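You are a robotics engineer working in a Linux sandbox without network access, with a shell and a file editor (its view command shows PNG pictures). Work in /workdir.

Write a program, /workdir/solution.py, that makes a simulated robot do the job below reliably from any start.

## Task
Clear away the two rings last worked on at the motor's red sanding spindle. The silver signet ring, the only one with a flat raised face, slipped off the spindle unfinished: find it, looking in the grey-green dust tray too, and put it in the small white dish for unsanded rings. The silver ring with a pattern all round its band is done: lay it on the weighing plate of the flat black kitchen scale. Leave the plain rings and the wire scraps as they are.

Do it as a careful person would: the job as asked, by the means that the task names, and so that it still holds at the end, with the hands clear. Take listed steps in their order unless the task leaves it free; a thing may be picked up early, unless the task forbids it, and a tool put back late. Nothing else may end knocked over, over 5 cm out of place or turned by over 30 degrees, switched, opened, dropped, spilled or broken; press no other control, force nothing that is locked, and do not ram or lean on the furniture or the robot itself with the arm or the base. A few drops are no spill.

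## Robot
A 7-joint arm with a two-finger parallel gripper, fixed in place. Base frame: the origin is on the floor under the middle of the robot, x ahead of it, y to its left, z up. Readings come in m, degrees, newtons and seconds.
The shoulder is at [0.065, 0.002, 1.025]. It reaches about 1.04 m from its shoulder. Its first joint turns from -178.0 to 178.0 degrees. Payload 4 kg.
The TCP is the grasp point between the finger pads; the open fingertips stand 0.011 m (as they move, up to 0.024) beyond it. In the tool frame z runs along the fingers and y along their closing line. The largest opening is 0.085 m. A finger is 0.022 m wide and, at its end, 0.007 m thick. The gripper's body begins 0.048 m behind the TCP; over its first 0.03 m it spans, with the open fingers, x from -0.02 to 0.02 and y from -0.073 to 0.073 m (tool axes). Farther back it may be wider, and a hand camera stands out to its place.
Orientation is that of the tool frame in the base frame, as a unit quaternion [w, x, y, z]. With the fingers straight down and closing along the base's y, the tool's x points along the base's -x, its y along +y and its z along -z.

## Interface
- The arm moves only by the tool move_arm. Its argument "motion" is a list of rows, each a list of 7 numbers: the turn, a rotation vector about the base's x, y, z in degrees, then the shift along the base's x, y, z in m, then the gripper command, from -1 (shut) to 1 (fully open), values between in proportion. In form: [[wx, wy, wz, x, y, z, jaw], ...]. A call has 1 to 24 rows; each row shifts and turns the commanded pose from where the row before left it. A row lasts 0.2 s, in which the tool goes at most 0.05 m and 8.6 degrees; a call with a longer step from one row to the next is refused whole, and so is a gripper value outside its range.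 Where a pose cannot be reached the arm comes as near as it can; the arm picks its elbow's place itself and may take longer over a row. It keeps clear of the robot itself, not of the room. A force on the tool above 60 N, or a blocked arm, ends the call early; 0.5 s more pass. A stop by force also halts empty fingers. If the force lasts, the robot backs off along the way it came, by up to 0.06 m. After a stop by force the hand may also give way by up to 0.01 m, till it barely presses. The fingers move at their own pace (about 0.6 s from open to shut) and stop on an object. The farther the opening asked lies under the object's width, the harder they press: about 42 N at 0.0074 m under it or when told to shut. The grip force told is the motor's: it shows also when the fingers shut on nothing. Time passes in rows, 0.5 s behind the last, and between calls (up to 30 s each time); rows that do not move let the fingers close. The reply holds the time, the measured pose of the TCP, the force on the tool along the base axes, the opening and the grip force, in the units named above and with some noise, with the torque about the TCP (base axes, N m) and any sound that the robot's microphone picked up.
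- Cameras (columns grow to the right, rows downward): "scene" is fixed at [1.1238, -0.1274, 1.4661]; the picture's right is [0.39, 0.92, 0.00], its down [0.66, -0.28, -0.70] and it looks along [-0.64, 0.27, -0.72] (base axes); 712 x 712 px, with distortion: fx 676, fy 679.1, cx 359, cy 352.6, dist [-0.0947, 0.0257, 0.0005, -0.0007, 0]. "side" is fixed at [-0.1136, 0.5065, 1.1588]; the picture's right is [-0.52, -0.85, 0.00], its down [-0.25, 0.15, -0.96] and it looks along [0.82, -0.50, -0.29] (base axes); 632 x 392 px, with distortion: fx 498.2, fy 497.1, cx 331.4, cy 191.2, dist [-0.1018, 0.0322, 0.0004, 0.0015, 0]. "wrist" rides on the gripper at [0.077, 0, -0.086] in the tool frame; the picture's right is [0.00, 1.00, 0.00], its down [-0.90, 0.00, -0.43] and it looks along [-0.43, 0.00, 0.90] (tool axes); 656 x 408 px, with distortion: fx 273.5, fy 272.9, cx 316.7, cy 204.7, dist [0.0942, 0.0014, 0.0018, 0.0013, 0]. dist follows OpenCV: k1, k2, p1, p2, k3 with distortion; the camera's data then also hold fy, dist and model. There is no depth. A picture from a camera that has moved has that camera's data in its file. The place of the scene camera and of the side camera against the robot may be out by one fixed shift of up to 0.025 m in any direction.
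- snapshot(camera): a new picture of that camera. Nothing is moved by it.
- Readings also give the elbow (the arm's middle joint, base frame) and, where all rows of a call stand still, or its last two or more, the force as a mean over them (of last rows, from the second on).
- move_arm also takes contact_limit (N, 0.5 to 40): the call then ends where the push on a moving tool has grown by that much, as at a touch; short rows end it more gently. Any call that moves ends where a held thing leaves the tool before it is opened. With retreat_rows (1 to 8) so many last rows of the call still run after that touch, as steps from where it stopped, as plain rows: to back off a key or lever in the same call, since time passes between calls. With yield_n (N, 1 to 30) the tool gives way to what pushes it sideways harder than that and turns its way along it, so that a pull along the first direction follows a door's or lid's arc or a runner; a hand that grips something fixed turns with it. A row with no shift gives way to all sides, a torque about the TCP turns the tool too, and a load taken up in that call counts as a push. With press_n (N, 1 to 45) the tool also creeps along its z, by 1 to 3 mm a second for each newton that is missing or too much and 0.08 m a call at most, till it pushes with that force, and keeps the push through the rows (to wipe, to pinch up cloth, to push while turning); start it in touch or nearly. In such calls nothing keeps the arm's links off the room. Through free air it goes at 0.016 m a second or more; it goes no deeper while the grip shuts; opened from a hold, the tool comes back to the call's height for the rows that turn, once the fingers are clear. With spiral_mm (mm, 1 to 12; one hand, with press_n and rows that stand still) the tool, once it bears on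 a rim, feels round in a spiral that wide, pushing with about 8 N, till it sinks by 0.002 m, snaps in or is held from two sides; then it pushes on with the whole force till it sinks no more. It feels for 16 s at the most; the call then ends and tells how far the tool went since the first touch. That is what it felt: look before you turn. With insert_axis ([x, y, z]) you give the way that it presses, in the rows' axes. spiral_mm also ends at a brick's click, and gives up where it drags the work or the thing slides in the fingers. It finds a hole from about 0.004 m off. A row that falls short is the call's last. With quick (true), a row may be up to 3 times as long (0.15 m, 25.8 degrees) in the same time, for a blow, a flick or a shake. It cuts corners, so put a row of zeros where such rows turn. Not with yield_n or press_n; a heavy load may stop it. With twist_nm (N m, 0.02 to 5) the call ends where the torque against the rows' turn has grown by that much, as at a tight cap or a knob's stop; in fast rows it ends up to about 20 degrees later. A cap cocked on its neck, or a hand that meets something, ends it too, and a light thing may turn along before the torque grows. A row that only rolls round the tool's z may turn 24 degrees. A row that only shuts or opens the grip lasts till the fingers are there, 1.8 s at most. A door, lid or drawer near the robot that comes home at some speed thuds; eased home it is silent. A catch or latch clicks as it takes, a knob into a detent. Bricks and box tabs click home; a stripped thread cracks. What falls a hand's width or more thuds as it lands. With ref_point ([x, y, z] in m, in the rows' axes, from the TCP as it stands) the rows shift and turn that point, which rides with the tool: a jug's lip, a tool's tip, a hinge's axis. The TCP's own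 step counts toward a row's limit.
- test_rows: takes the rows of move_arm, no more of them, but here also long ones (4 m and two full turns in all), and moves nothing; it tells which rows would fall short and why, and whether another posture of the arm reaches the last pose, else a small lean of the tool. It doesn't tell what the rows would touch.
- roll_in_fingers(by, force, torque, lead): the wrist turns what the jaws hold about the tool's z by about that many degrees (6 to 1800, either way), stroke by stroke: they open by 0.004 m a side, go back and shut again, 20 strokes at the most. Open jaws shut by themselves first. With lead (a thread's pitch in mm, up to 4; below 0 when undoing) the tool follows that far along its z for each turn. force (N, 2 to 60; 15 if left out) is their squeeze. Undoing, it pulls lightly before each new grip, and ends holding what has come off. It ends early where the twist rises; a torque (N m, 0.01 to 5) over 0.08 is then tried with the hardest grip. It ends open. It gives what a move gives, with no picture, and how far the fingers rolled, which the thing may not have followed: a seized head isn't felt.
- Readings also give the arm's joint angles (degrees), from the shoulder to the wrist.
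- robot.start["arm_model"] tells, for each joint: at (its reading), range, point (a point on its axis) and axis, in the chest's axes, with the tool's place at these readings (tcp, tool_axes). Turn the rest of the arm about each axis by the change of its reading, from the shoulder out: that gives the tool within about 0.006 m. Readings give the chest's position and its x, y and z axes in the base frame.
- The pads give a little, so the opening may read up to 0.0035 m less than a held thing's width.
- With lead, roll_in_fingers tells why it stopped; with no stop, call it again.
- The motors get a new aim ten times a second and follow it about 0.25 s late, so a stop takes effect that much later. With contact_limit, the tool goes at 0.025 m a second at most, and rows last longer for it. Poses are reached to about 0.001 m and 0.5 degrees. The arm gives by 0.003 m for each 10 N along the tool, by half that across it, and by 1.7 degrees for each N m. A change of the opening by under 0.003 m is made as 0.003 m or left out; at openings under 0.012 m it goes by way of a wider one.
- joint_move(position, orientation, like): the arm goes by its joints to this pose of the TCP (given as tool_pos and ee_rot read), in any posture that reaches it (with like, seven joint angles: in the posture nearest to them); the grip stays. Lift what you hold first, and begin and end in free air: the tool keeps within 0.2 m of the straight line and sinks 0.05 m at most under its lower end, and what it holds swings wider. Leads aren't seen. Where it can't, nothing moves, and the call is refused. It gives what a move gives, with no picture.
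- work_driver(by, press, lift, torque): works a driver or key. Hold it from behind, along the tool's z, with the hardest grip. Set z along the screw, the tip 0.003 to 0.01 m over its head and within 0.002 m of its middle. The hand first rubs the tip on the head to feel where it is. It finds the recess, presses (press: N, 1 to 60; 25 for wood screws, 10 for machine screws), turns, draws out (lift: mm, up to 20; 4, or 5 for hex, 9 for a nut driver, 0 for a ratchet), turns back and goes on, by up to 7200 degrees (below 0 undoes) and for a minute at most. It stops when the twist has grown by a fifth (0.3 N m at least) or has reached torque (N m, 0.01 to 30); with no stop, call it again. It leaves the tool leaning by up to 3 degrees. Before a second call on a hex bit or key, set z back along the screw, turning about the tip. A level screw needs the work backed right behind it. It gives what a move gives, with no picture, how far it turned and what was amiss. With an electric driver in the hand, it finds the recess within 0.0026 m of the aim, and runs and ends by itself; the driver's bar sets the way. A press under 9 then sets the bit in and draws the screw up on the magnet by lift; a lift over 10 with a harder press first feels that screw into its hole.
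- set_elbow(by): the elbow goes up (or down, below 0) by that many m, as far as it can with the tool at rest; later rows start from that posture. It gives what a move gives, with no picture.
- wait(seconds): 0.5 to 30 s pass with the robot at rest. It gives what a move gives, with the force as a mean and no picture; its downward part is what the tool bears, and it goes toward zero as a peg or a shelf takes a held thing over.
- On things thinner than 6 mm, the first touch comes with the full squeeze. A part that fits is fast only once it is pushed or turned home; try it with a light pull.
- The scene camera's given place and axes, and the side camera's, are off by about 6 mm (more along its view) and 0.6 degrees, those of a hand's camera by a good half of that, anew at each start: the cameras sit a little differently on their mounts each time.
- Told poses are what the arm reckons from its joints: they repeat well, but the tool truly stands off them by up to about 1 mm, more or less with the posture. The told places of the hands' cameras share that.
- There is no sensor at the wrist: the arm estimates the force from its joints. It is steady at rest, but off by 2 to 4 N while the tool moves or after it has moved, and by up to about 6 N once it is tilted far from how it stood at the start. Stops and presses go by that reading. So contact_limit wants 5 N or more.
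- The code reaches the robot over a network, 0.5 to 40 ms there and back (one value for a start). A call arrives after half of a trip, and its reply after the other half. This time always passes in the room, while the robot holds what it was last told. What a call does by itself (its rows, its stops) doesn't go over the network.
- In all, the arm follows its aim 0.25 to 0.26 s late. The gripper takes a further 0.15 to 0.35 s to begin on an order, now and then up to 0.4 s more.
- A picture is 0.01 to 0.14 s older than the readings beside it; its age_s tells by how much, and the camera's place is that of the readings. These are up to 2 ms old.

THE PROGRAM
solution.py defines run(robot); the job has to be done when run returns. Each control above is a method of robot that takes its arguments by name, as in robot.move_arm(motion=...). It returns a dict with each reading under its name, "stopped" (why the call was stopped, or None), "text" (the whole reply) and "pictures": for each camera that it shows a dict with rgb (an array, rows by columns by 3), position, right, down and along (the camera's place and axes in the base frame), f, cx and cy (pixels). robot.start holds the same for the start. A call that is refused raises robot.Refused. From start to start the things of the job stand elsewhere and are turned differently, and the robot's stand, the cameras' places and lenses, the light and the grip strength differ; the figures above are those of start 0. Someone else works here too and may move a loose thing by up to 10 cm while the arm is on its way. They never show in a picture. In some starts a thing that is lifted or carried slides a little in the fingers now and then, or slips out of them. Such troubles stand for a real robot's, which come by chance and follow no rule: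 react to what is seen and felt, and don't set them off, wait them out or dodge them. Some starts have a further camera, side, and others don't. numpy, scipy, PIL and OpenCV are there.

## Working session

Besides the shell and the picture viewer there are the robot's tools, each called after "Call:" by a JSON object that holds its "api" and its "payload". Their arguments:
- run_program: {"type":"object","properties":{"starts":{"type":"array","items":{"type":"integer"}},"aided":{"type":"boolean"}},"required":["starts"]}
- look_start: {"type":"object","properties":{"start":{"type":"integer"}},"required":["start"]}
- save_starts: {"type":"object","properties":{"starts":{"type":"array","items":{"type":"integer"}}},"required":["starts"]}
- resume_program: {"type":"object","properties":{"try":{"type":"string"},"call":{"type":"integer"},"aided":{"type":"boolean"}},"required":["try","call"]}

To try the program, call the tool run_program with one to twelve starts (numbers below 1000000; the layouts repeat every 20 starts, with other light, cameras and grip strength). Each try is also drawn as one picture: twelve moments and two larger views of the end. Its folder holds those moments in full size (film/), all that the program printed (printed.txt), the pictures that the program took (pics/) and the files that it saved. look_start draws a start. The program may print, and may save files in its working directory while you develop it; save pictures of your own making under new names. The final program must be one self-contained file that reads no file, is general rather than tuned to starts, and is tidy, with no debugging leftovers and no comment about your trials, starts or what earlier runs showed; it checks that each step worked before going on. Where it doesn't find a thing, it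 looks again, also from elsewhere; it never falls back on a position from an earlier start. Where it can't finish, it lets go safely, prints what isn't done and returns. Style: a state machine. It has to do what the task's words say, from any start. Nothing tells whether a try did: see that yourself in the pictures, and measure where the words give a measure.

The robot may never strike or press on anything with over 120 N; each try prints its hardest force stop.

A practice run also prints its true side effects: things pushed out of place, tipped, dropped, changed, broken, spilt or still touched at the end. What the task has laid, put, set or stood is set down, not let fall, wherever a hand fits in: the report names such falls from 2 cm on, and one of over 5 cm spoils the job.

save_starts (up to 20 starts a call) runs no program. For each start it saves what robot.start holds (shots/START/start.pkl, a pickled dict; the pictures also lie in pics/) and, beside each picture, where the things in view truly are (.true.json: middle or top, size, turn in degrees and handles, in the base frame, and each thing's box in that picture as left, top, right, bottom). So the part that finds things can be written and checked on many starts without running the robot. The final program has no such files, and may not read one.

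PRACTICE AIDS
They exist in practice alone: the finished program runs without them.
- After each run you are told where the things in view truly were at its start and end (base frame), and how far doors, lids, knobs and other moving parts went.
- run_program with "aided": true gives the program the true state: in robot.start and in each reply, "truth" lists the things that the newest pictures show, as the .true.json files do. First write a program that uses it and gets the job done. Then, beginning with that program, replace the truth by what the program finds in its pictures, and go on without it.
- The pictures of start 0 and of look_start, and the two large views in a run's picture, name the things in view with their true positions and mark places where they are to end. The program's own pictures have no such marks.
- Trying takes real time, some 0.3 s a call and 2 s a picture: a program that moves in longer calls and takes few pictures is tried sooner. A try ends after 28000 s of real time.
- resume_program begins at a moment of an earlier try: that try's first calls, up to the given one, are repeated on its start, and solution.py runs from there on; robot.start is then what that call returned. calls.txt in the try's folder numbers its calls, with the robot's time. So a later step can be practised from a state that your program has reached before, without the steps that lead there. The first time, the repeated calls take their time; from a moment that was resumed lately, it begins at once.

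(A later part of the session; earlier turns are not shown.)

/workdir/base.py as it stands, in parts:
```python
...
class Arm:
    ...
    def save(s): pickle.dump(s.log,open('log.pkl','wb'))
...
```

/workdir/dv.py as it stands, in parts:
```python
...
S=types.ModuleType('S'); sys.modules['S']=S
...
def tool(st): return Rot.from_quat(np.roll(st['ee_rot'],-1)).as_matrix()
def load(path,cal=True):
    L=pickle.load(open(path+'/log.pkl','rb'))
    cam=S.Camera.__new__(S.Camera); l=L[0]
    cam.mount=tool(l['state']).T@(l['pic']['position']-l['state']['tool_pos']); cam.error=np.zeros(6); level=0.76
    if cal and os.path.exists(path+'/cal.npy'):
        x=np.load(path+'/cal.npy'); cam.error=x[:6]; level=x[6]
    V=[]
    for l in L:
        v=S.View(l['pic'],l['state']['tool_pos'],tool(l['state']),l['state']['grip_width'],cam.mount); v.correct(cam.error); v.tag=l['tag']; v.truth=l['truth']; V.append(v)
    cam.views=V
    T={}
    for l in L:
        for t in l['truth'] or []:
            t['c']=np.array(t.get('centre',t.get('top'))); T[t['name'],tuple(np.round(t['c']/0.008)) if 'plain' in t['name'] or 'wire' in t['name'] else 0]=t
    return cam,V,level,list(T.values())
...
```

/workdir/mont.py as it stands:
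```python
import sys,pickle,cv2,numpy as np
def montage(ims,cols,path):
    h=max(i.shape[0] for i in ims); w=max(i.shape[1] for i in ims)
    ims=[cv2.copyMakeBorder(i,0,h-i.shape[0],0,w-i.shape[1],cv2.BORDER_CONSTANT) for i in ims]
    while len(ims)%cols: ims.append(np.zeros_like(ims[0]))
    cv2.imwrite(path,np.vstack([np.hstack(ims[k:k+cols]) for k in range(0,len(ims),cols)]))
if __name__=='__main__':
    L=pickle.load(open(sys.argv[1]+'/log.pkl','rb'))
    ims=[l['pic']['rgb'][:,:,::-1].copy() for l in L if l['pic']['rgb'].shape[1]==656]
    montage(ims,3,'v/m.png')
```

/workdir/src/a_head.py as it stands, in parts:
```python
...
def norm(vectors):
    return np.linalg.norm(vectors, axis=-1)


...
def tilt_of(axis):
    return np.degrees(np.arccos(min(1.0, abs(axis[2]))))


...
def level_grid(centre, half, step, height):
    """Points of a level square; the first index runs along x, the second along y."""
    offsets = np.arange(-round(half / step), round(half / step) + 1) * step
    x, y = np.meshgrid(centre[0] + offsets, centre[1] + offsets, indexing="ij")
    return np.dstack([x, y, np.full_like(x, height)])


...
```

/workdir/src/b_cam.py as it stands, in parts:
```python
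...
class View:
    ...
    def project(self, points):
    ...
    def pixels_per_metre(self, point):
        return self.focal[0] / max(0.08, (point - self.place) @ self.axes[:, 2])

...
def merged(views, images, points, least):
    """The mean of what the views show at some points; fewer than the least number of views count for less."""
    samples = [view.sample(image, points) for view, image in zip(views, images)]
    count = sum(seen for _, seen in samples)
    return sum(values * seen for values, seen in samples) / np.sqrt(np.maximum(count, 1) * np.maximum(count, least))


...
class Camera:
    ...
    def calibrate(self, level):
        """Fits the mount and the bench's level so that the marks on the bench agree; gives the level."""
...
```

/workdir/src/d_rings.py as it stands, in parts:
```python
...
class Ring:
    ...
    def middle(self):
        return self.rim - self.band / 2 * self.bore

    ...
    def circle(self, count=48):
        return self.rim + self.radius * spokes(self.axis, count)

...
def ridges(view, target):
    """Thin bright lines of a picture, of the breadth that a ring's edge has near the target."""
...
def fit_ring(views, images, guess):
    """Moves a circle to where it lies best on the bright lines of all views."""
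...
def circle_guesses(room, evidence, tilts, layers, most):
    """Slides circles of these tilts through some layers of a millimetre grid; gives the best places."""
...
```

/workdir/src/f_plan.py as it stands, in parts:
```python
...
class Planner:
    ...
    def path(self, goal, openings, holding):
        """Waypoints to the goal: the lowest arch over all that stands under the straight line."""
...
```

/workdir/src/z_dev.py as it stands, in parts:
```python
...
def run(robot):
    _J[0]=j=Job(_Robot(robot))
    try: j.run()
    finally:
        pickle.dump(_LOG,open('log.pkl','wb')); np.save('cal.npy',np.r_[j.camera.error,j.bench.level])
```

```bash
cd /workdir; cat > summ.py <<'EOF'
import sys,glob,re
for pat in sys.argv[1:]:
  for p in sorted(glob.glob('runs/%s*'%pat)):
    N=open(p+'/notes.txt').read().splitlines()
    st=' '.join(l.split()[1][:3]+('' if not l.split()[1].startswith(('CHECK','SET','SEA','SUR')) else '') for l in N if l.startswith('=='))
    print(p[5:],st)
    print('    ',' | '.join(re.sub(r'\[.*\] ','',l.strip()[5:]) for l in N if l.startswith('  plan')),'|',' '.join(l.split(None,1)[1].replace(' ','') for l in N if l.startswith('  shift')),'| early',[round(1e3*float(l.split()[1]),1) if l.split()[1]!='None' else None for l in N if l.startswith('  early')],'hb',[l.split()[1] for l in N if l.startswith('  hoverbox')])
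EOF
python3 summ.py 010 011; grep -h STEEP runs/01[01]*/notes.txt | sort | head -50
```

```text
010_start202 REA SUR NEX CHE SEA SEA EXA GRA CAR SET CHE NEX CHE SEA EXA GRA CAR SET CHE NEX CHE NEX LEA
     yaw 26 pitch 0 0.036 gap 11.3 | yaw -14 pitch 0 0.034 gap 5.0 | yaw -26 pitch -20 0.036 gap 1.7 | yaw -23 pitch -20 0.034 gap 48.7 | [-0.-0.0.] [-0.3-0.0.] | early [-1.5, 1.0] hb ['0.76', '0.64']
010_start203 REA SUR NEX CHE SEA SEA EXA GRA CAR SET CHE NEX CHE SEA SEA EXA GRA CAR SET CHE NEX CHE NEX LEA
     yaw 29 pitch 0 0.036 gap 8.2 | yaw 24 pitch 0 0.034 gap 3.9 | yaw 60 pitch 0 0.036 gap 9.1 | yaw -13 pitch 0 0.034 gap 49.2 | [0.0.20.] [-0.1-0.30.] | early [1.2, -3.5] hb ['0.94', '0.74']
011_start10809 REA SUR NEX CHE SEA SEA EXA GRA CAR SET CHE NEX CHE SEA SEA EXA EXA GRA CAR SET CHE NEX CHE NEX LEA
     yaw 26 pitch 0 0.036 gap 11.1 | yaw -12 pitch 0 0.034 gap 5.8 | yaw 53 pitch 0 0.036 gap 8.1 | yaw -8 pitch 0 0.034 gap 49.5 | [-0.2-0.10.] [0.50.50.] | early [-1.9, 0.4] hb ['0.95', '0.73']
011_start3100 REA SUR NEX CHE SEA SEA EXA GRA CAR SET CHE NEX CHE SEA SEA EXA GRA CAR SET CHE NEX CHE NEX LEA
     yaw 26 pitch 0 0.036 gap 12.0 | yaw -14 pitch 10 0.034 gap 4.3 | yaw -30 pitch -10 0.036 gap 8.1 | yaw -26 pitch -10 0.034 gap 49.3 | [0.3-0.0.] [0.2-0.10.] | early [-3.5, 0.8] hb ['0.97', '0.76']
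011_start4211 REA SUR NEX CHE SEA SEA EXA GRA CAR SET CHE NEX CHE SEA SEA EXA GRA CAR SET CHE NEX CHE NEX LEA
     yaw 27 pitch 0 0.036 gap 10.6 | yaw 3 pitch 10 0.034 gap 4.9 | yaw -49 pitch -10 0.036 gap 7.2 | yaw -12 pitch -10 0.034 gap 49.5 | [0.1-0.10.] [0.2-0.40.] | early [-0.5, -1.0] hb ['0.98', '0.78']
011_start5312 REA SUR NEX CHE SEA SEA EXA GRA CAR SET CHE NEX CHE SEA SEA EXA GRA CAR SET CHE NEX CHE NEX LEA
     yaw 27 pitch 0 0.036 gap 9.9 | yaw 73 pitch 0 0.034 gap 5.5 | yaw 31 pitch 20 0.036 gap 6.6 | yaw -14 pitch 20 0.034 gap 49.0 | [-0.3-0.30.] [-0.6-0.30.] | early [-0.4, 3.8] hb ['0.97', '0.55']
011_start6414 REA SUR NEX CHE SEA SEA EXA GRA CAR SET CHE NEX CHE SEA SEA EXA GRA CAR SET CHE NEX CHE NEX LEA
     yaw 25 pitch 0 0.036 gap 11.8 | yaw 17 pitch 10 0.034 gap 6.1 | yaw -50 pitch -10 0.036 gap 7.2 | yaw -6 pitch -10 0.034 gap 49.9 | [0.20.20.] [0.3-0.10.] | early [-1.4, 1.5] hb ['0.92', '0.73']
011_start7516 REA SUR NEX CHE SEA SEA EXA GRA CAR SET CHE NEX CHE SEA SEA EXA GRA CAR SET CHE NEX CHE NEX LEA
     yaw 28 pitch 0 0.036 gap 9.0 | yaw 107 pitch 0 0.034 gap 6.5 | yaw -47 pitch -10 0.036 gap 7.8 | yaw -7 pitch -10 0.034 gap 49.9 | [0.10.0.] [0.2-0.30.] | early [-0.5, 0.0] hb ['0.97', '0.71']
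011_start8605 REA SUR NEX CHE SEA SEA EXA GRA CAR SET CHE NEX CHE SEA EXA GRA CAR SET CHE NEX CHE NEX LEA
     yaw 26 pitch 0 0.036 gap 11.1 | yaw -49 pitch 0 0.034 gap 5.5 | yaw -66 pitch 0 0.036 gap 9.5 | yaw -23 pitch 0 0.034 gap 49.2 | [-0.30.10.] [-0.10.20.] | early [-1.9, 0.2] hb ['0.85', '0.66']
011_start9707 REA SUR NEX CHE SEA SEA EXA GRA CAR SET CHE NEX CHE SEA SEA EXA GRA CAR SET CHE NEX CHE NEX LEA
     yaw 26 pitch 0 0.036 gap 11.0 | yaw 23 pitch 0 0.034 gap 9.0 | yaw 59 pitch 0 0.036 gap 7.9 | yaw 42 pitch 0 0.034 gap 54.2 | [-0.1-0.10.] [-0.4-0.10.] | early [-1.0, -0.4] hb ['0.86', '0.54']
     sc0.38 [0.404  0.2575 0.7719] r10.92 b12.0 t54 p13 STEEP sd4.8 pd6.5
     sc0.47 [0.4877 0.211  0.7879] r10.02 b12.0 t2 p83 STEEP sd13.1 pd11.5
     sc0.50 [0.4565 0.2575 0.7736] r11.08 b12.0 t49 p13 STEEP sd3.5 pd5.8
     sc0.51 [0.4065 0.2584 0.7721] r11.35 b12.0 t51 p21 STEEP sd1.2 pd4.5
     sc0.52 [0.4051 0.2582 0.7715] r10.82 b12.0 t48 p18 STEEP sd5.7 pd6.8
     sc0.52 [0.4056 0.2082 0.7732] r10.93 b12.0 t49 p12 STEEP sd4.7 pd6.5
     sc0.52 [0.5068 0.2577 0.7731] r11.28 b12.0 t50 p18 STEEP sd1.9 pd4.9
     sc0.58 [0.5059 0.2075 0.7719] r10.91 b12.0 t46 p12 STEEP sd4.9 pd6.6
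     sc0.60 [0.4564 0.2079 0.7727] r10.99 b12.0 t49 p15 STEEP sd4.2 pd6.1
     sc0.61 [0.4553 0.2571 0.7728] r10.81 b12.0 t50 p18 STEEP sd5.8 pd6.8
     sc0.61 [0.4555 0.1584 0.7725] r11.06 b12.0 t50 p16 STEEP sd3.6 pd5.7
     sc0.65 [0.4552 0.159  0.7722] r10.80 b12.0 t48 p15 STEEP sd5.8 pd7.0
     sc0.65 [0.505  0.2573 0.7723] r10.88 b12.0 t50 p21 STEEP sd5.2 pd6.3
     sc0.66 [0.456  0.2082 0.7718] r10.76 b12.0 t47 p17 STEEP sd6.2 pd7.2
     sc0.73 [0.4051 0.2078 0.7725] r10.79 b12.0 t50 p17 STEEP sd5.9 pd7.0
```

```bash
cd /workdir; sed -n '/CHECK_GOAL patterned/,/CARRY/p' runs/011_start10809/notes.txt | head -40; cat runs/011_start10809/calls.txt | sed -n 1,12p
```

```text
== CHECK_GOAL patterned ring t 131.4 cpu 39 pic 25
  box kitchen scale 0.67 [ 0.44  -0.061  0.76 ] 356
  rings at [ 0.456 -0.061  0.779] 0.07 4 level 0.7602
== SEARCH patterned ring t 146.2 cpu 42 pic 29
  box dust tray 0.67 [0.476 0.431 0.76 ] 3
  rings at [0.41  0.312 0.76 ] 0.12 4 level 0.7602
     sc0.85 [0.352  0.3919 0.7647] r9.89 b8.9 t7 p22 flat sd13.9 pd14.0
     sc0.80 [0.4528 0.2963 0.765 ] r10.05 b9.4 t3 p14 flat sd13.6 pd12.5
     sc0.80 [0.3929 0.3031 0.7674] r11.42 b14.3 t4 p54 flat sd6.1 pd1.4
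     sc0.78 [0.4318 0.2369 0.7655] r11.00 b10.5 t1 p10 flat sd8.1 pd5.6
     sc0.58 [0.4059 0.2471 0.7652] r10.76 b9.9 t13 p0 flat sd6.5 pd8.7
     sc0.51 [0.4065 0.2584 0.7721] r11.35 b12.0 t51 p21 STEEP sd1.2 pd4.5
== SEARCH patterned ring t 160.7 cpu 48 pic 33
== EXAMINE patterned ring t 160.7 cpu 48 pic 33
  box dust tray 0.20 [0.478 0.427 0.76 ] 5
  rings at [0.406 0.258 0.772] 0.07 4 level 0.7602
     sc0.87 [0.4316 0.2368 0.7651] r11.02 b9.7 t2 p10 flat sd7.5 pd6.2
     sc0.82 [0.3926 0.3028 0.7669] r11.46 b13.4 t0 p113 flat sd10.4 pd0.0
     sc0.80 [0.4527 0.2962 0.7643] r9.95 b8.1 t2 p8 flat sd14.9 pd14.0
     sc0.65 [0.4057 0.2469 0.7655] r10.96 b10.5 t2 p23 flat sd7.7 pd5.5
     sc0.38 [0.404  0.2575 0.7719] r10.92 b12.0 t54 p13 STEEP sd4.8 pd6.5
== EXAMINE patterned ring t 176.3 cpu 51 pic 37
  box dust tray 0.57 [0.476 0.426 0.76 ] 3
  rings at [0.393 0.303 0.767] 0.07 4 level 0.7602
     sc0.95 [0.4527 0.2962 0.7644] r9.91 b8.3 t2 p7 flat sd15.1 pd14.3
     sc0.90 [0.3927 0.3028 0.7671] r11.47 b13.7 t1 p109 flat sd9.7 pd0.3
     sc0.80 [0.4317 0.2368 0.7651] r10.91 b9.7 t4 p39 flat sd7.4 pd6.3
     sc0.61 [0.4058 0.2466 0.7652] r10.75 b9.9 t6 p17 flat sd7.2 pd7.5
     sc0.52 [0.4051 0.2582 0.7715] r10.82 b12.0 t48 p18 STEEP sd5.7 pd6.8
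== GRASP patterned ring t 189.6 cpu 55 pic 41
  plan [0.3927 0.3028 0.7875] yaw 53 pitch 0 0.036 gap 8.1
  move True {'contact_limit': 8} [0.3939, 0.3046, 0.8279] None w 0.0365 [-0.1, -0.3, 1.6] 
  shift [0.5 0.5 0. ]
  move True {'pace': 0.004, 'contact_limit': 8} [0.3928, 0.3045, 0.7879] None w 0.0365 [1.7, 1.1, 1.3] 
  move True {} [0.3927, 0.3045, 0.7878] None w 0.0235 [1.6, 1.0, 1.0] 
  move True {'pace': 0.015} [0.3935, 0.3043, 0.823] None w 0.0235 [0.8, -0.1, -1.2] 
== CARRY patterned ring t 206.1 cpu 55 pic 42
== CHECK_GOAL patterned ring t 216.1 cpu 56 pic 43
  box kitchen scale 0.65 [ 0.437 -0.06   0.76 ] 356
  rings at [ 0.458 -0.062  0.777] 0.07 4 level 0.7602
1 1.2 s move_arm
2 7.8 s joint_move
3 8.9 s move_arm
4 8.9 s snapshot
5 11.7 s move_arm
6 11.7 s snapshot
7 14.8 s move_arm
8 14.8 s snapshot
9 16.7 s move_arm
10 16.7 s snapshot
11 20.3 s move_arm
12 20.3 s snapshot
```

```bash
cd /workdir; cat > t_ph.py <<'EOF'
from dv import *
import itertools,re
from multiprocessing import Pool
def allfits(views,centre,half):
    images = [S.ridges(view, centre) for view in views]
    room = np.array([S.level_grid(centre, half + 0.012, 0.001, centre[2] + 0.001 * k) for k in range(-1, 48)])
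    evidence = np.round(100 * S.merged(views, images, room, len(views))).astype(np.int16)
    g = (S.circle_guesses(room, evidence, (0, 13), (7, 20), 14)+ S.circle_guesses(room, evidence, (0, 13), (20, 36), 5)+ S.circle_guesses(room, evidence, (26, 39, 52, 65, 78, 90), (7, 34), 12))
    fits=sorted([S.fit_ring(views,images,x) for x in g],key=lambda r:-r.score); out=[]
    for r in fits:
        if r.score>0.25 and not any(S.norm(r.middle-o.middle)<0.009 for o in out): out.append(r)
    return out
def job(path):
    cv2.setNumThreads(1)
    cam,V,level,T=load(path); rows=[]
    N=open(path+'/notes.txt').read()
    looks=re.findall(r'rings at \[(.*?)\] (\S+) (\d)',N)
    groups=[list(g) for k,g in itertools.groupby(V,key=lambda v:v.tag) if k.startswith(('CHECK','SEARCH','EXAM','FIND'))]
    for vs,(c,h,n) in zip(groups,looks):
        c=np.array([float(x) for x in c.split()]); floor=c[2]; c[2]=level; h=float(h)
        tr={}
        for v in vs:
            for t in v.truth:
                if 'silver' in t['name']: tr[tuple(np.round(t['centre'],3))]=t['name']
        fits=allfits(vs,c,h); used=set()
        for r in fits:
            m=[k for k in tr if S.norm(np.array(k)-r.middle)<0.006]
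            used|=set(m)
            t=np.radians(S.tilt_of(r.axis)); low=r.middle[2]-r.radius*np.sin(t)-0.006*np.cos(t)-level
            near=min([S.norm(np.array(k)-r.middle) for k in tr]+[1])
            rows.append((path[9:],vs[0].tag,h,'TRUE' if m else 'phantom',round(r.score,2),round(np.degrees(t)),round(low*1e3,1),round(near*1e3),round(r.radius*1e3,1),np.round(r.middle,3).tolist()))
        for k in tr:
            if not any(S.norm(np.array(k)-np.array(u))<0.003 for u in used) and np.abs(np.array(k)-c)[:2].max()<h-0.005: rows.append((path[9:],vs[0].tag,h,'MISS',0,0,0,0,0,[float(x) for x in k]))
    return rows
if __name__=='__main__':
    rows=sum(Pool(2).map(job,sorted(glob.glob('runs/011_*'))),[])
    pickle.dump(rows,open('ph.pkl','wb'))
    for r in sorted(rows,key=lambda r:(r[3],r[4])):
        if r[3]=='MISS' or (r[3]=='TRUE' and r[4]<0.5) or (r[3]=='phantom' and r[4]>0.34): print(*r)
    print(sum(r[3]=='TRUE' for r in rows), sum(r[3]=='phantom' for r in rows))
EOF
OMP_NUM_THREADS=1 OPENBLAS_NUM_THREADS=1 python3 t_ph.py
```

```text
start10809 CHECK_GOAL7 0.07 MISS 0 0 0 0 0 [0.69, 0.069, 0.769]
start10809 CHECK_GOAL7 0.07 MISS 0 0 0 0 0 [0.705, 0.132, 0.768]
start10809 SEARCH11 0.12 MISS 0 0 0 0 0 [0.489, 0.42, 0.77]
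start10809 EXAMINE15 0.07 MISS 0 0 0 0 0 [0.489, 0.42, 0.77]
start10809 CHECK_GOAL21 0.07 MISS 0 0 0 0 0 [0.726, 0.098, 0.77]
start10809 CHECK_GOAL21 0.07 MISS 0 0 0 0 0 [0.69, 0.069, 0.769]
start10809 CHECK_GOAL21 0.07 MISS 0 0 0 0 0 [0.706, 0.132, 0.768]
start10809 SEARCH29 0.12 MISS 0 0 0 0 0 [0.393, 0.303, 0.767]
start10809 SEARCH29 0.12 MISS 0 0 0 0 0 [0.405, 0.259, 0.772]
start10809 SEARCH29 0.12 MISS 0 0 0 0 0 [0.453, 0.296, 0.765]
start10809 SEARCH29 0.12 MISS 0 0 0 0 0 [0.406, 0.247, 0.766]
start10809 SEARCH29 0.12 MISS 0 0 0 0 0 [0.432, 0.237, 0.765]
start10809 SEARCH29 0.12 MISS 0 0 0 0 0 [0.352, 0.392, 0.764]
start10809 EXAMINE33 0.07 MISS 0 0 0 0 0 [0.405, 0.259, 0.772]
start10809 EXAMINE33 0.07 MISS 0 0 0 0 0 [0.406, 0.247, 0.766]
start10809 EXAMINE33 0.07 MISS 0 0 0 0 0 [0.432, 0.237, 0.765]
start10809 EXAMINE33 0.07 MISS 0 0 0 0 0 [0.453, 0.296, 0.765]
start10809 EXAMINE37 0.07 MISS 0 0 0 0 0 [0.393, 0.303, 0.767]
start10809 EXAMINE37 0.07 MISS 0 0 0 0 0 [0.405, 0.259, 0.772]
start10809 CHECK_GOAL43 0.07 MISS 0 0 0 0 0 [0.458, -0.06, 0.785]
start10809 CHECK_GOAL47 0.07 MISS 0 0 0 0 0 [0.726, 0.098, 0.77]
start10809 CHECK_GOAL47 0.07 MISS 0 0 0 0 0 [0.69, 0.069, 0.769]
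start3100 CHECK_GOAL7 0.07 MISS 0 0 0 0 0 [0.769, 0.061, 0.768]
start3100 SEARCH11 0.12 MISS 0 0 0 0 0 [0.589, 0.42, 0.77]
start3100 CHECK_GOAL21 0.07 MISS 0 0 0 0 0 [0.77, 0.062, 0.768]
start3100 SEARCH29 0.12 MISS 0 0 0 0 0 [0.52, 0.3, 0.767]
start3100 SEARCH29 0.12 MISS 0 0 0 0 0 [0.505, 0.259, 0.772]
start3100 SEARCH29 0.12 MISS 0 0 0 0 0 [0.553, 0.296, 0.765]
start3100 SEARCH29 0.12 MISS 0 0 0 0 0 [0.506, 0.247, 0.766]
start3100 SEARCH29 0.12 MISS 0 0 0 0 0 [0.532, 0.237, 0.765]
start3100 SEARCH29 0.12 MISS 0 0 0 0 0 [0.452, 0.392, 0.764]
start3100 EXAMINE33 0.07 MISS 0 0 0 0 0 [0.52, 0.3, 0.767]
start3100 EXAMINE33 0.07 MISS 0 0 0 0 0 [0.505, 0.259, 0.772]
start3100 EXAMINE33 0.07 MISS 0 0 0 0 0 [0.506, 0.247, 0.766]
start3100 EXAMINE33 0.07 MISS 0 0 0 0 0 [0.532, 0.237, 0.765]
start3100 CHECK_GOAL43 0.07 MISS 0 0 0 0 0 [0.77, 0.062, 0.768]
start3100 CHECK_GOAL43 0.07 MISS 0 0 0 0 0 [0.835, 0.055, 0.769]
start4211 CHECK_GOAL7 0.07 MISS 0 0 0 0 0 [0.784, 0.01, 0.769]
start4211 CHECK_GOAL7 0.07 MISS 0 0 0 0 0 [0.782, 0.075, 0.768]
start4211 CHECK_GOAL21 0.07 MISS 0 0 0 0 0 [0.812, 0.042, 0.77]
start4211 CHECK_GOAL21 0.07 MISS 0 0 0 0 0 [0.784, 0.01, 0.769]
start4211 CHECK_GOAL21 0.07 MISS 0 0 0 0 0 [0.782, 0.075, 0.768]
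start4211 SEARCH29 0.12 MISS 0 0 0 0 0 [0.52, 0.25, 0.767]
start4211 SEARCH29 0.12 MISS 0 0 0 0 0 [0.505, 0.209, 0.772]
start4211 SEARCH29 0.12 MISS 0 0 0 0 0 [0.553, 0.246, 0.765]
start4211 SEARCH29 0.12 MISS 0 0 0 0 0 [0.506, 0.197, 0.766]
start4211 SEARCH29 0.12 MISS 0 0 0 0 0 [0.532, 0.187, 0.765]
start4211 SEARCH29 0.12 MISS 0 0 0 0 0 [0.452, 0.342, 0.764]
start4211 EXAMINE33 0.07 MISS 0 0 0 0 0 [0.52, 0.25, 0.767]
start4211 EXAMINE33 0.07 MISS 0 0 0 0 0 [0.553, 0.246, 0.765]
start4211 EXAMINE33 0.07 MISS 0 0 0 0 0 [0.505, 0.209, 0.772]
start4211 EXAMINE33 0.07 MISS 0 0 0 0 0 [0.506, 0.197, 0.766]
start4211 EXAMINE33 0.07 MISS 0 0 0 0 0 [0.532, 0.187, 0.765]
start4211 CHECK_GOAL43 0.07 MISS 0 0 0 0 0 [0.782, 0.075, 0.768]
start4211 CHECK_GOAL43 0.07 MISS 0 0 0 0 0 [0.784, 0.01, 0.769]
start5312 CHECK_GOAL7 0.07 MISS 0 0 0 0 0 [0.665, 0.02, 0.768]
start5312 SEARCH11 0.12 MISS 0 0 0 0 0 [0.489, 0.37, 0.77]
start5312 EXAMINE15 0.07 MISS 0 0 0 0 0 [0.489, 0.37, 0.77]
start5312 CHECK_GOAL21 0.07 MISS 0 0 0 0 0 [0.701, 0.04, 0.77]
start5312 CHECK_GOAL21 0.07 MISS 0 0 0 0 0 [0.665, 0.021, 0.768]
start5312 SEARCH29 0.12 MISS 0 0 0 0 0 [0.42, 0.25, 0.767]
start5312 SEARCH29 0.12 MISS 0 0 0 0 0 [0.405, 0.209, 0.772]
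start5312 SEARCH29 0.12 MISS 0 0 0 0 0 [0.453, 0.246, 0.765]
start5312 SEARCH29 0.12 MISS 0 0 0 0 0 [0.406, 0.197, 0.766]
start5312 SEARCH29 0.12 MISS 0 0 0 0 0 [0.432, 0.187, 0.765]
start5312 SEARCH29 0.12 MISS 0 0 0 0 0 [0.352, 0.342, 0.764]
start5312 EXAMINE33 0.07 MISS 0 0 0 0 0 [0.42, 0.25, 0.767]
start5312 EXAMINE33 0.07 MISS 0 0 0 0 0 [0.453, 0.246, 0.765]
start5312 CHECK_GOAL39 0.07 MISS 0 0 0 0 0 [0.455, -0.112, 0.785]
start5312 CHECK_GOAL43 0.07 MISS 0 0 0 0 0 [0.701, 0.04, 0.77]
start5312 CHECK_GOAL43 0.07 MISS 0 0 0 0 0 [0.665, 0.021, 0.768]
start6414 SEARCH11 0.12 MISS 0 0 0 0 0 [0.589, 0.42, 0.77]
start6414 SEARCH29 0.12 MISS 0 0 0 0 0 [0.505, 0.259, 0.772]
start6414 SEARCH29 0.12 MISS 0 0 0 0 0 [0.553, 0.296, 0.765]
start6414 SEARCH29 0.12 MISS 0 0 0 0 0 [0.506, 0.247, 0.766]
start6414 SEARCH29 0.12 MISS 0 0 0 0 0 [0.532, 0.237, 0.765]
start6414 SEARCH29 0.12 MISS 0 0 0 0 0 [0.452, 0.392, 0.764]
start7516 CHECK_GOAL7 0.07 MISS 0 0 0 0 0 [0.729, 0.059, 0.768]
start7516 CHECK_GOAL7 0.07 MISS 0 0 0 0 0 [0.792, 0.077, 0.769]
start7516 SEARCH11 0.12 MISS 0 0 0 0 0 [0.539, 0.42, 0.77]
start7516 CHECK_GOAL21 0.07 MISS 0 0 0 0 0 [0.751, 0.094, 0.77]
start7516 CHECK_GOAL21 0.07 MISS 0 0 0 0 0 [0.792, 0.077, 0.769]
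start7516 CHECK_GOAL21 0.07 MISS 0 0 0 0 0 [0.729, 0.059, 0.768]
start7516 SEARCH29 0.12 MISS 0 0 0 0 0 [0.47, 0.3, 0.767]
start7516 SEARCH29 0.12 MISS 0 0 0 0 0 [0.455, 0.259, 0.772]
start7516 SEARCH29 0.12 MISS 0 0 0 0 0 [0.503, 0.296, 0.765]
start7516 SEARCH29 0.12 MISS 0 0 0 0 0 [0.456, 0.247, 0.766]
start7516 SEARCH29 0.12 MISS 0 0 0 0 0 [0.482, 0.237, 0.765]
start7516 SEARCH29 0.12 MISS 0 0 0 0 0 [0.402, 0.392, 0.764]
start7516 EXAMINE33 0.07 MISS 0 0 0 0 0 [0.503, 0.296, 0.765]
start7516 CHECK_GOAL43 0.07 MISS 0 0 0 0 0 [0.751, 0.094, 0.77]
start7516 CHECK_GOAL43 0.07 MISS 0 0 0 0 0 [0.792, 0.077, 0.769]
start7516 CHECK_GOAL43 0.07 MISS 0 0 0 0 0 [0.729, 0.059, 0.768]
start8605 CHECK_GOAL7 0.07 MISS 0 0 0 0 0 [0.742, -0.034, 0.768]
start8605 CHECK_GOAL7 0.07 MISS 0 0 0 0 0 [0.796, 0.003, 0.769]
start8605 SEARCH11 0.12 MISS 0 0 0 0 0 [0.539, 0.32, 0.77]
start8605 EXAMINE15 0.07 MISS 0 0 0 0 0 [0.539, 0.32, 0.77]
start8605 CHECK_GOAL21 0.07 MISS 0 0 0 0 0 [0.757, 0.008, 0.77]
start8605 CHECK_GOAL21 0.07 MISS 0 0 0 0 0 [0.742, -0.034, 0.768]
start8605 CHECK_GOAL21 0.07 MISS 0 0 0 0 0 [0.796, 0.003, 0.769]
start8605 EXAMINE29 0.07 MISS 0 0 0 0 0 [0.456, 0.147, 0.766]
start8605 CHECK_GOAL39 0.07 MISS 0 0 0 0 0 [0.757, 0.008, 0.77]
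start8605 CHECK_GOAL39 0.07 MISS 0 0 0 0 0 [0.796, 0.003, 0.769]
start8605 CHECK_GOAL39 0.07 MISS 0 0 0 0 0 [0.742, -0.034, 0.768]
start9707 SEARCH11 0.12 MISS 0 0 0 0 0 [0.539, 0.32, 0.77]
start9707 CHECK_GOAL21 0.07 MISS 0 0 0 0 0 [0.656, -0.017, 0.769]
start9707 SEARCH29 0.12 MISS 0 0 0 0 0 [0.455, 0.198, 0.767]
start9707 SEARCH29 0.12 MISS 0 0 0 0 0 [0.455, 0.159, 0.772]
start9707 SEARCH29 0.12 MISS 0 0 0 0 0 [0.503, 0.196, 0.765]
start9707 SEARCH29 0.12 MISS 0 0 0 0 0 [0.456, 0.147, 0.766]
start9707 SEARCH29 0.12 MISS 0 0 0 0 0 [0.482, 0.137, 0.765]
start9707 SEARCH29 0.12 MISS 0 0 0 0 0 [0.402, 0.292, 0.764]
start9707 EXAMINE33 0.07 MISS 0 0 0 0 0 [0.455, 0.198, 0.767]
start9707 CHECK_GOAL43 0.07 MISS 0 0 0 0 0 [0.656, -0.017, 0.769]
start10809 EXAMINE37 0.07 TRUE 0.26 10 1.1 5 11.4 [0.409, 0.249, 0.769]
start5312 EXAMINE33 0.07 TRUE 0.27 3 -5.4 4 11.0 [0.407, 0.199, 0.763]
start4211 SEARCH11 0.12 TRUE 0.28 12 5.2 5 11.1 [0.591, 0.372, 0.774]
start8605 EXAMINE29 0.07 TRUE 0.29 4 -3.5 6 9.9 [0.506, 0.201, 0.764]
start3100 CHECK_GOAL21 0.07 TRUE 0.3 13 0.8 5 11.1 [0.806, 0.081, 0.77]
start5312 EXAMINE33 0.07 TRUE 0.3 61 -1.3 4 10.8 [0.405, 0.205, 0.773]
start10809 CHECK_GOAL47 0.07 TRUE 0.31 2 4.6 5 10.0 [0.703, 0.129, 0.771]
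start3100 CHECK_GOAL43 0.07 TRUE 0.32 17 3.4 4 11.2 [0.806, 0.078, 0.773]
start5312 EXAMINE33 0.07 TRUE 0.32 2 -5.9 6 11.1 [0.432, 0.182, 0.762]
start6414 SEARCH29 0.12 TRUE 0.32 11 -5.4 6 11.5 [0.521, 0.305, 0.764]
start10809 EXAMINE33 0.07 TRUE 0.33 1 4.1 5 11.2 [0.393, 0.299, 0.771]
start5312 CHECK_GOAL7 0.07 TRUE 0.33 2 2.4 3 11.0 [0.73, 0.006, 0.77]
start5312 CHECK_GOAL21 0.07 TRUE 0.33 1 1.2 2 11.0 [0.731, 0.006, 0.769]
start5312 CHECK_GOAL43 0.07 TRUE 0.33 1 2.1 2 11.0 [0.731, 0.006, 0.77]
start4211 CHECK_GOAL43 0.07 TRUE 0.34 26 -0.2 6 11.6 [0.813, 0.036, 0.771]
start3100 CHECK_GOAL21 0.07 TRUE 0.36 17 -0.6 4 11.3 [0.834, 0.059, 0.769]
start3100 EXAMINE33 0.07 TRUE 0.36 5 -0.6 4 10.1 [0.55, 0.296, 0.767]
start10809 EXAMINE37 0.07 TRUE 0.37 4 -1.8 2 9.7 [0.455, 0.295, 0.765]
start4211 CHECK_GOAL39 0.07 TRUE 0.37 1 21.8 4 11.1 [0.558, -0.115, 0.789]
start3100 CHECK_GOAL7 0.07 TRUE 0.39 18 -1.0 5 11.2 [0.833, 0.06, 0.769]
start6414 EXAMINE33 0.07 TRUE 0.39 60 1.2 5 10.5 [0.507, 0.256, 0.775]
start4211 EXAMINE15 0.07 TRUE 0.44 14 3.8 4 11.3 [0.592, 0.37, 0.773]
start6414 CHECK_GOAL21 0.07 TRUE 0.44 4 3.9 3 11.4 [0.79, 0.101, 0.772]
start3100 EXAMINE15 0.07 TRUE 0.45 18 2.2 4 11.2 [0.586, 0.418, 0.772]
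start8605 EXAMINE29 0.07 TRUE 0.45 18 -9.0 5 9.9 [0.484, 0.135, 0.761]
start7516 EXAMINE15 0.07 TRUE 0.47 15 -5.9 6 11.6 [0.538, 0.419, 0.765]
start9707 CHECK_GOAL39 0.07 TRUE 0.47 14 19.9 5 10.0 [0.505, -0.164, 0.789]
start7516 EXAMINE33 0.07 TRUE 0.49 51 -6.1 5 11.2 [0.454, 0.256, 0.768]
start9707 CHECK_GOAL21 0.07 TRUE 0.49 5 5.8 5 11.5 [0.687, -0.026, 0.774]
start9707 CHECK_GOAL21 0.07 TRUE 0.49 2 4.8 4 10.1 [0.722, -0.009, 0.772]
start9707 EXAMINE33 0.07 TRUE 0.49 61 3.9 5 10.5 [0.455, 0.158, 0.777]
start9707 CHECK_GOAL43 0.07 TRUE 0.49 5 5.1 5 10.7 [0.72, -0.008, 0.773]
start4211 EXAMINE33 0.07 phantom 0.35 89 8.4 13 9.7 [0.509, 0.199, 0.779]
start7516 CHECK_GOAL39 0.07 phantom 0.35 65 0.8 16 11.4 [0.5, -0.054, 0.775]
start3100 CHECK_GOAL43 0.07 phantom 0.36 38 3.5 9 11.1 [0.832, 0.06, 0.776]
start8605 CHECK_GOAL21 0.07 phantom 0.37 3 -6.4 7 11.4 [0.744, -0.034, 0.761]
start8605 CHECK_GOAL39 0.07 phantom 0.37 4 -6.1 6 11.5 [0.744, -0.034, 0.762]
start8605 CHECK_GOAL7 0.07 phantom 0.38 2 -6.0 6 11.5 [0.743, -0.034, 0.762]
start6414 EXAMINE33 0.07 phantom 0.39 4 16.7 20 9.9 [0.514, 0.307, 0.785]
start3100 EXAMINE15 0.07 phantom 0.4 64 -6.2 10 11.1 [0.597, 0.414, 0.767]
start3100 EXAMINE33 0.07 phantom 0.45 4 2.7 7 11.0 [0.528, 0.24, 0.77]
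start8605 CHECK_GOAL21 0.07 phantom 0.46 11 -8.0 9 11.9 [0.758, 0.011, 0.761]
start6414 SEARCH29 0.12 phantom 0.47 11 4.6 8 10.5 [0.507, 0.247, 0.774]
start3100 EXAMINE33 0.07 phantom 0.48 5 4.9 6 11.1 [0.517, 0.3, 0.773]
start6414 SEARCH11 0.12 phantom 0.48 8 3.6 10 9.7 [0.457, 0.394, 0.772]
start7516 CHECK_GOAL43 0.07 phantom 0.48 11 -7.4 6 11.5 [0.731, 0.06, 0.762]
start3100 EXAMINE33 0.07 phantom 0.51 4 17.1 21 9.4 [0.521, 0.254, 0.784]
start5312 EXAMINE33 0.07 phantom 0.51 2 14.5 20 9.6 [0.421, 0.203, 0.783]
start9707 SEARCH11 0.12 phantom 0.51 4 6.4 12 9.5 [0.407, 0.294, 0.774]
start7516 CHECK_GOAL21 0.07 phantom 0.52 10 -7.6 6 11.5 [0.731, 0.06, 0.762]
start8605 CHECK_GOAL21 0.07 phantom 0.52 11 -8.5 9 11.3 [0.8, 0.005, 0.761]
start9707 CHECK_GOAL21 0.07 phantom 0.54 4 7.0 6 11.6 [0.657, -0.015, 0.775]
start9707 CHECK_GOAL43 0.07 phantom 0.55 4 6.7 6 11.6 [0.657, -0.015, 0.775]
start8605 CHECK_GOAL7 0.07 phantom 0.59 9 -7.7 8 11.4 [0.799, 0.004, 0.761]
start9707 SEARCH29 0.12 phantom 0.59 12 6.7 10 10.3 [0.456, 0.149, 0.776]
start8605 CHECK_GOAL39 0.07 phantom 0.61 10 -7.8 8 11.3 [0.799, 0.005, 0.761]
start7516 CHECK_GOAL7 0.07 phantom 0.62 16 -8.2 8 11.4 [0.795, 0.08, 0.762]
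start7516 SEARCH11 0.12 phantom 0.64 13 -10.2 10 11.9 [0.54, 0.418, 0.76]
start7516 SEARCH29 0.12 phantom 0.65 2 -8.4 7 11.9 [0.471, 0.299, 0.76]
start9707 SEARCH29 0.12 phantom 0.66 2 6.8 11 9.6 [0.404, 0.289, 0.774]
start8605 EXAMINE29 0.07 phantom 0.67 7 -9.2 7 11.2 [0.457, 0.144, 0.759]
start9707 SEARCH29 0.12 phantom 0.71 2 12.5 13 11.0 [0.455, 0.199, 0.78]
start8605 CHECK_GOAL39 0.07 phantom 0.72 5 -4.8 7 12.1 [0.758, 0.009, 0.764]
start6414 SEARCH29 0.12 phantom 0.73 1 6.3 9 10.6 [0.532, 0.239, 0.774]
start6414 SEARCH29 0.12 phantom 0.73 2 4.7 10 9.6 [0.454, 0.389, 0.773]
start6414 SEARCH29 0.12 phantom 0.76 1 5.6 8 9.7 [0.552, 0.296, 0.773]
start9707 SEARCH29 0.12 phantom 0.76 2 8.4 12 10.6 [0.481, 0.141, 0.776]
start9707 SEARCH29 0.12 phantom 0.78 2 7.4 10 9.6 [0.501, 0.197, 0.775]
start6414 SEARCH29 0.12 phantom 0.84 1 10.4 11 11.0 [0.52, 0.3, 0.778]
start7516 EXAMINE33 0.07 phantom 0.84 4 -9.3 6 10.3 [0.505, 0.296, 0.759]
start7516 CHECK_GOAL43 0.07 phantom 0.85 3 -5.7 7 11.5 [0.794, 0.078, 0.762]
start7516 CHECK_GOAL21 0.07 phantom 0.89 4 -6.4 7 11.5 [0.794, 0.078, 0.762]
start9707 EXAMINE33 0.07 phantom 0.89 1 6.8 7 11.1 [0.455, 0.199, 0.774]
start9707 SEARCH11 0.12 phantom 0.93 10 12.7 12 10.9 [0.538, 0.321, 0.782]
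start6414 SEARCH11 0.12 phantom 0.94 11 9.7 9 10.9 [0.589, 0.419, 0.779]
start8605 EXAMINE15 0.07 phantom 0.95 10 -5.4 6 12.0 [0.539, 0.32, 0.764]
start8605 SEARCH11 0.12 phantom 0.96 9 -11.0 12 11.9 [0.54, 0.32, 0.758]
60 236
```

```bash
cd /workdir; python3 - <<'EOF'
from dv import *
for p in sorted(glob.glob('runs/011_*'))[:3]:
    L=pickle.load(open(p+'/log.pkl','rb'))
    M=np.array([tool(l['state']).T@(l['pic']['position']-l['state']['tool_pos']) for l in L])
    print(p, np.round(M[0]*1e3,1), np.round(M.std(0)*1e3,2), np.round(np.load(p+'/cal.npy')*1e3,1), L[0]['pic'].keys())
    print(np.round(M[:12,2]*1e3,1), [l['state']['grip_width'] for l in L[:3]])
import json; print(sorted(glob.glob(p+'/pics/*'))[:6])
EOF
```

```text
runs/011_start10809 [ 76.4   1.4 -86.6] [1.01 1.14 0.23] [  2.9   2.9  -3.1  -3.   -1.8  -3.8 760.2] dict_keys(['position', 'right', 'down', 'along', 'f', 'cx', 'cy', 'fy', 'dist', 'model', 'age_s', 'rgb'])
[-86.6 -86.1 -87.  -86.7 -86.9 -86.5 -86.6 -86.8 -86.7 -86.3 -86.1 -86.7] [0.0852, 0.0852, 0.0852]
runs/011_start3100 [ 75.9  -0.9 -86.6] [0.91 0.8  0.22] [-2.300e+00 -6.000e-01  2.100e+00  4.800e+00 -1.300e+00  2.000e+00
  7.608e+02] dict_keys(['position', 'right', 'down', 'along', 'f', 'cx', 'cy', 'fy', 'dist', 'model', 'age_s', 'rgb'])
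[-86.6 -86.7 -86.7 -86.5 -86.1 -86.8 -86.5 -86.4 -86.4 -86.6 -86.7 -86.5] [0.0853, 0.0853, 0.0853]
runs/011_start4211 [ 75.7   1.3 -86.4] [0.98 1.15 0.31] [-5.000e-01  1.000e-01 -5.000e-01 -9.000e-01 -3.200e+00  4.000e+00
  7.608e+02] dict_keys(['position', 'right', 'down', 'along', 'f', 'cx', 'cy', 'fy', 'dist', 'model', 'age_s', 'rgb'])
[-86.4 -86.3 -87.1 -86.6 -86.7 -87.1 -86.8 -87.3 -86.9 -86.5 -86.4 -86.6] [0.0852, 0.0852, 0.0852]
['runs/011_start4211/pics/000_scene.json', 'runs/011_start4211/pics/000_scene.png', 'runs/011_start4211/pics/000_side.json', 'runs/011_start4211/pics/000_side.png', 'runs/011_start4211/pics/000_wrist.json', 'runs/011_start4211/pics/000_wrist.png']
```

```bash
cd /workdir; sed -i "s/np.save('cal.npy',np.r_\[j.camera.error,j.bench.level\])/np.save('cal.npy',np.r_[j.camera.error,j.bench.level,j.camera.mount])/" src/z_dev.py
python3 - <<'EOF'
import re
s=open('dv.py').read()
s=s.replace("x=np.load(path+'/cal.npy'); cam.error=x[:6]; level=x[6]","x=np.load(path+'/cal.npy'); cam.error=x[:6]; level=x[6]\n        if len(x)>7: cam.mount=x[7:]")
open('dv.py','w').write(s)
EOF
python3 - <<'EOF'
from dv import *
for p in sorted(glob.glob('runs/01[01]_*')):
    cam,V,level,T=load(p,cal=False); cam.views=V[:19]
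    level=cam.calibrate(0.76); level=cam.calibrate(level)
    np.save(p+'/cal.npy',np.r_[cam.error,level,cam.mount]); print(p,round(level,4),end=' ')
EOF
OMP_NUM_THREADS=1 OPENBLAS_NUM_THREADS=1 python3 t_ph.py | cut -c1-110 | tail -60
```

```text
runs/010_start202 0.7617 runs/010_start203 0.7611 runs/011_start10809 0.7604 runs/011_start3100 0.7608 runs/011_start4211 0.7609 runs/011_start5312 0.7617 runs/011_start6414 0.7615 runs/011_start7516 0.7616 runs/011_start8605 0.7613 runs/011_start9707 0.7612 start7516 CHECK_GOAL21 0.07 TRUE 0.26 5 -2.2 4 11.4 [0.751, 0.093, 0.767]
start9707 CHECK_GOAL43 0.07 TRUE 0.29 13 -2.6 4 11.0 [0.684, -0.028, 0.767]
start8605 EXAMINE29 0.07 TRUE 0.33 63 -2.8 5 11.1 [0.457, 0.155, 0.771]
start5312 CHECK_GOAL21 0.07 TRUE 0.34 11 -2.4 3 11.2 [0.7, 0.039, 0.767]
start3100 SEARCH29 0.12 TRUE 0.4 50 -0.8 1 11.2 [0.506, 0.258, 0.772]
start10809 EXAMINE33 0.07 TRUE 0.41 54 -0.9 2 11.0 [0.404, 0.257, 0.772]
start4211 SEARCH29 0.12 TRUE 0.41 51 -1.0 2 11.3 [0.506, 0.207, 0.772]
start9707 CHECK_GOAL7 0.07 TRUE 0.41 10 -0.8 2 11.3 [0.657, -0.018, 0.768]
start9707 CHECK_GOAL43 0.07 TRUE 0.43 9 -1.4 2 11.1 [0.655, -0.018, 0.768]
start3100 EXAMINE33 0.07 TRUE 0.44 39 -1.3 2 10.6 [0.506, 0.258, 0.771]
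start9707 EXAMINE33 0.07 TRUE 0.46 61 -1.9 2 10.9 [0.456, 0.157, 0.772]
start3100 CHECK_GOAL7 0.07 phantom 0.35 9 21.3 21 9.7 [0.835, 0.051, 0.789]
start3100 EXAMINE33 0.07 phantom 0.35 80 7.0 14 10.0 [0.533, 0.24, 0.779]
start4211 EXAMINE15 0.07 phantom 0.35 20 20.0 24 9.7 [0.593, 0.384, 0.79]
start8605 EXAMINE29 0.07 phantom 0.35 71 8.5 15 10.5 [0.459, 0.205, 0.782]
start9707 EXAMINE15 0.07 phantom 0.35 18 18.8 24 9.8 [0.546, 0.333, 0.789]
start3100 CHECK_GOAL21 0.07 phantom 0.36 7 20.7 20 9.8 [0.837, 0.051, 0.789]
start3100 CHECK_GOAL43 0.07 phantom 0.36 10 21.8 21 9.6 [0.837, 0.051, 0.79]
start8605 SEARCH11 0.12 phantom 0.36 66 6.7 13 10.3 [0.458, 0.207, 0.78]
start10809 EXAMINE15 0.07 phantom 0.37 76 10.9 13 10.7 [0.491, 0.422, 0.783]
start10809 EXAMINE37 0.07 phantom 0.37 2 5.7 11 10.1 [0.431, 0.244, 0.773]
start10809 EXAMINE37 0.07 phantom 0.37 13 10.7 15 10.2 [0.384, 0.307, 0.779]
start6414 EXAMINE33 0.07 phantom 0.37 85 5.0 10 9.0 [0.507, 0.249, 0.776]
start7516 EXAMINE33 0.07 phantom 0.37 3 20.8 27 9.9 [0.46, 0.313, 0.789]
start3100 SEARCH11 0.12 phantom 0.38 67 5.9 13 11.3 [0.518, 0.3, 0.779]
start3100 EXAMINE33 0.07 phantom 0.38 63 6.6 12 10.1 [0.521, 0.3, 0.779]
start6414 EXAMINE33 0.07 phantom 0.38 3 21.2 27 9.7 [0.51, 0.313, 0.789]
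start6414 EXAMINE33 0.07 phantom 0.4 64 6.1 13 10.3 [0.521, 0.299, 0.78]
start4211 SEARCH11 0.12 phantom 0.41 65 6.5 13 10.9 [0.52, 0.25, 0.78]
start5312 CHECK_GOAL39 0.07 phantom 0.46 67 6.0 13 11.4 [0.447, -0.102, 0.78]
176 162
```

```bash
cd /workdir; for r in runs/011_start{7516,9707,5312,3100,4211,6414}; do echo $r; awk '/^== /{s=$2" "$3} /^     sc/ && s=="CHECK_GOAL signet"{print}' $r/notes.txt | cut -c6-; done
```

```text
runs/011_start7516
sc0.89 [0.7912 0.0768 0.7698] r11.07 b9.8 t6 p6 flat sd5.1 pd6.0
sc0.72 [0.7292 0.0593 0.7695] r10.69 b9.2 t4 p6 flat sd8.4 pd8.4
sc0.92 [0.7918 0.0768 0.7692] r11.20 b9.2 t4 p5 flat sd6.2 pd6.2
sc0.76 [0.7293 0.0591 0.7688] r10.72 b8.3 t5 p6 flat sd8.5 pd8.9
sc0.51 [0.7506 0.0941 0.77  ] r12.30 b10.7 t15 p7 flat sd1.1 pd7.2
sc0.91 [0.7918 0.0767 0.7694] r11.18 b9.6 t2 p6 flat sd6.9 pd5.8
sc0.75 [0.7294 0.059  0.769 ] r10.72 b8.7 t5 p6 flat sd8.4 pd8.6
sc0.51 [0.7507 0.0939 0.7701] r12.30 b10.8 t16 p7 flat sd1.0 pd7.2
runs/011_start9707
sc0.70 [ 0.7216 -0.0077  0.7686] r10.34 b8.5 t2 p7 flat sd11.9 pd11.0
sc0.72 [ 0.7221 -0.0077  0.7684] r10.33 b8.5 t2 p7 flat sd12.2 pd11.2
sc0.70 [ 0.6862 -0.0268  0.7698] r12.00 b11.3 t9 p6 flat sd1.0 pd4.5
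sc0.69 [ 0.7223 -0.0078  0.7682] r10.34 b8.1 t2 p7 flat sd12.2 pd11.3
sc0.67 [ 0.6863 -0.0269  0.7696] r12.07 b11.0 t9 p6 flat sd0.9 pd4.9
runs/011_start5312
sc0.91 [0.7282 0.0065 0.7705] r11.18 b10.4 t2 p6 flat sd7.1 pd5.0
sc0.76 [0.6651 0.0207 0.7699] r10.83 b9.2 t4 p11 flat sd7.8 pd7.5
sc0.91 [0.729  0.0064 0.7698] r11.17 b10.2 t1 p5 flat sd7.3 pd5.2
sc0.79 [0.6658 0.0206 0.7693] r10.76 b9.1 t4 p12 flat sd8.1 pd8.0
sc0.59 [0.701  0.0402 0.7704] r12.11 b11.3 t12 p8 flat sd0.4 pd5.4
sc0.93 [0.729  0.0065 0.7698] r11.27 b10.2 t2 p6 flat sd6.8 pd5.0
sc0.74 [0.6657 0.0206 0.769 ] r10.70 b8.7 t4 p11 flat sd8.8 pd8.7
sc0.66 [0.7009 0.0399 0.7701] r12.30 b10.8 t14 p9 flat sd1.0 pd6.7
runs/011_start3100
sc0.84 [0.8333 0.0557 0.7694] r11.19 b10.0 t1 p3 flat sd7.6 pd5.4
sc0.73 [0.7688 0.0625 0.7689] r10.62 b8.9 t4 p7 flat sd9.1 pd9.0
sc0.88 [0.8341 0.0558 0.7688] r11.22 b9.9 t2 p4 flat sd6.9 pd5.4
sc0.85 [0.8066 0.0778 0.7691] r11.56 b10.6 t9 p3 flat sd1.7 pd5.1
sc0.76 [0.7693 0.0625 0.7682] r10.56 b8.7 t3 p7 flat sd10.3 pd9.5
sc0.89 [0.8341 0.0558 0.769 ] r11.14 b10.3 t1 p3 flat sd7.5 pd5.3
sc0.87 [0.8067 0.0778 0.7694] r11.48 b11.2 t9 p3 flat sd1.0 pd4.7
sc0.82 [0.7694 0.0624 0.7682] r10.46 b8.9 t2 p6 flat sd11.2 pd10.1
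runs/011_start4211
sc0.61 [0.7844 0.0089 0.769 ] r11.56 b10.8 t4 p7 flat sd5.0 pd4.2
sc0.57 [0.7827 0.074  0.768 ] r10.48 b8.7 t3 p6 flat sd10.6 pd10.0
sc0.79 [0.7843 0.0089 0.7689] r11.40 b10.1 t1 p6 flat sd7.0 pd4.9
sc0.78 [0.8122 0.0414 0.7693] r11.62 b10.9 t9 p5 flat sd1.1 pd4.9
sc0.78 [0.7829 0.0742 0.7678] r10.43 b8.0 t2 p6 flat sd11.6 pd10.9
sc0.86 [0.8121 0.0413 0.7692] r11.55 b10.8 t10 p5 flat sd1.0 pd5.2
sc0.80 [0.7843 0.0088 0.7688] r11.37 b10.0 t2 p6 flat sd6.8 pd5.1
sc0.78 [0.7828 0.074  0.7678] r10.40 b7.8 t3 p6 flat sd11.6 pd11.2
runs/011_start6414
sc0.93 [0.8252 0.0777 0.7694] r10.21 b8.7 t1 p5 flat sd13.3 pd11.9
sc0.75 [0.8073 0.1401 0.7702] r11.27 b10.3 t2 p4 flat sd7.0 pd4.9
sc0.93 [0.8258 0.0776 0.7686] r10.24 b8.1 t1 p5 flat sd13.3 pd12.0
sc0.76 [0.808  0.1402 0.7695] r11.35 b9.9 t2 p3 flat sd6.9 pd5.3
sc0.64 [0.7917 0.0995 0.7699] r11.86 b10.8 t7 p6 flat sd2.4 pd4.6
sc0.93 [0.8256 0.0778 0.7686] r10.23 b8.0 t1 p6 flat sd13.4 pd12.2
sc0.75 [0.8078 0.1404 0.7696] r11.37 b10.0 t1 p3 flat sd7.2 pd5.1
sc0.62 [0.7916 0.0997 0.77  ] r11.88 b10.8 t8 p5 flat sd1.9 pd4.7
```

```bash
cd /workdir; cat > t_crop.py <<'EOF'
from dv import *
def crops(vs,c,half=0.055,size=300,rings=()):
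    out=[]
    for v in vs:
        p=v.project(np.array(c)[None])[0]; r=int(half*v.pixels_per_metre(np.array(c)))
        M=np.array([[size/(2*r),0,size/2-p[0]*size/(2*r)],[0,size/(2*r),size/2-p[1]*size/(2*r)]])
        im=cv2.warpAffine(v.rgb[:,:,::-1],M,(size,size),flags=cv2.INTER_CUBIC)
        for g in rings:
            for q in v.project(g.circle(16)): cv2.circle(im,tuple(np.round(M@np.r_[q,1]).astype(int).tolist()),1,(0,0,255),-1)
        out.append(im)
    return out
if __name__=='__main__':
    ims=[]
    for a in sys.argv[1:]:
        run,tag,w=a.split(':')
        cam,V,level,T=load(glob.glob('runs/*'+run)[-1]); vs=[v for v in V if v.tag==tag]
        c=[t['centre'] for v in vs for t in v.truth if w in t['name'] and 'centre' in t][-1]
        ims+=crops(vs,c,0.04)
    montage(ims,4,'v/m.png')
EOF
python3 t_crop.py 7516:CHECK_GOAL21:signet 9707:CHECK_GOAL43:signet 5312:CHECK_GOAL21:signet
```

```text
(no output)
```

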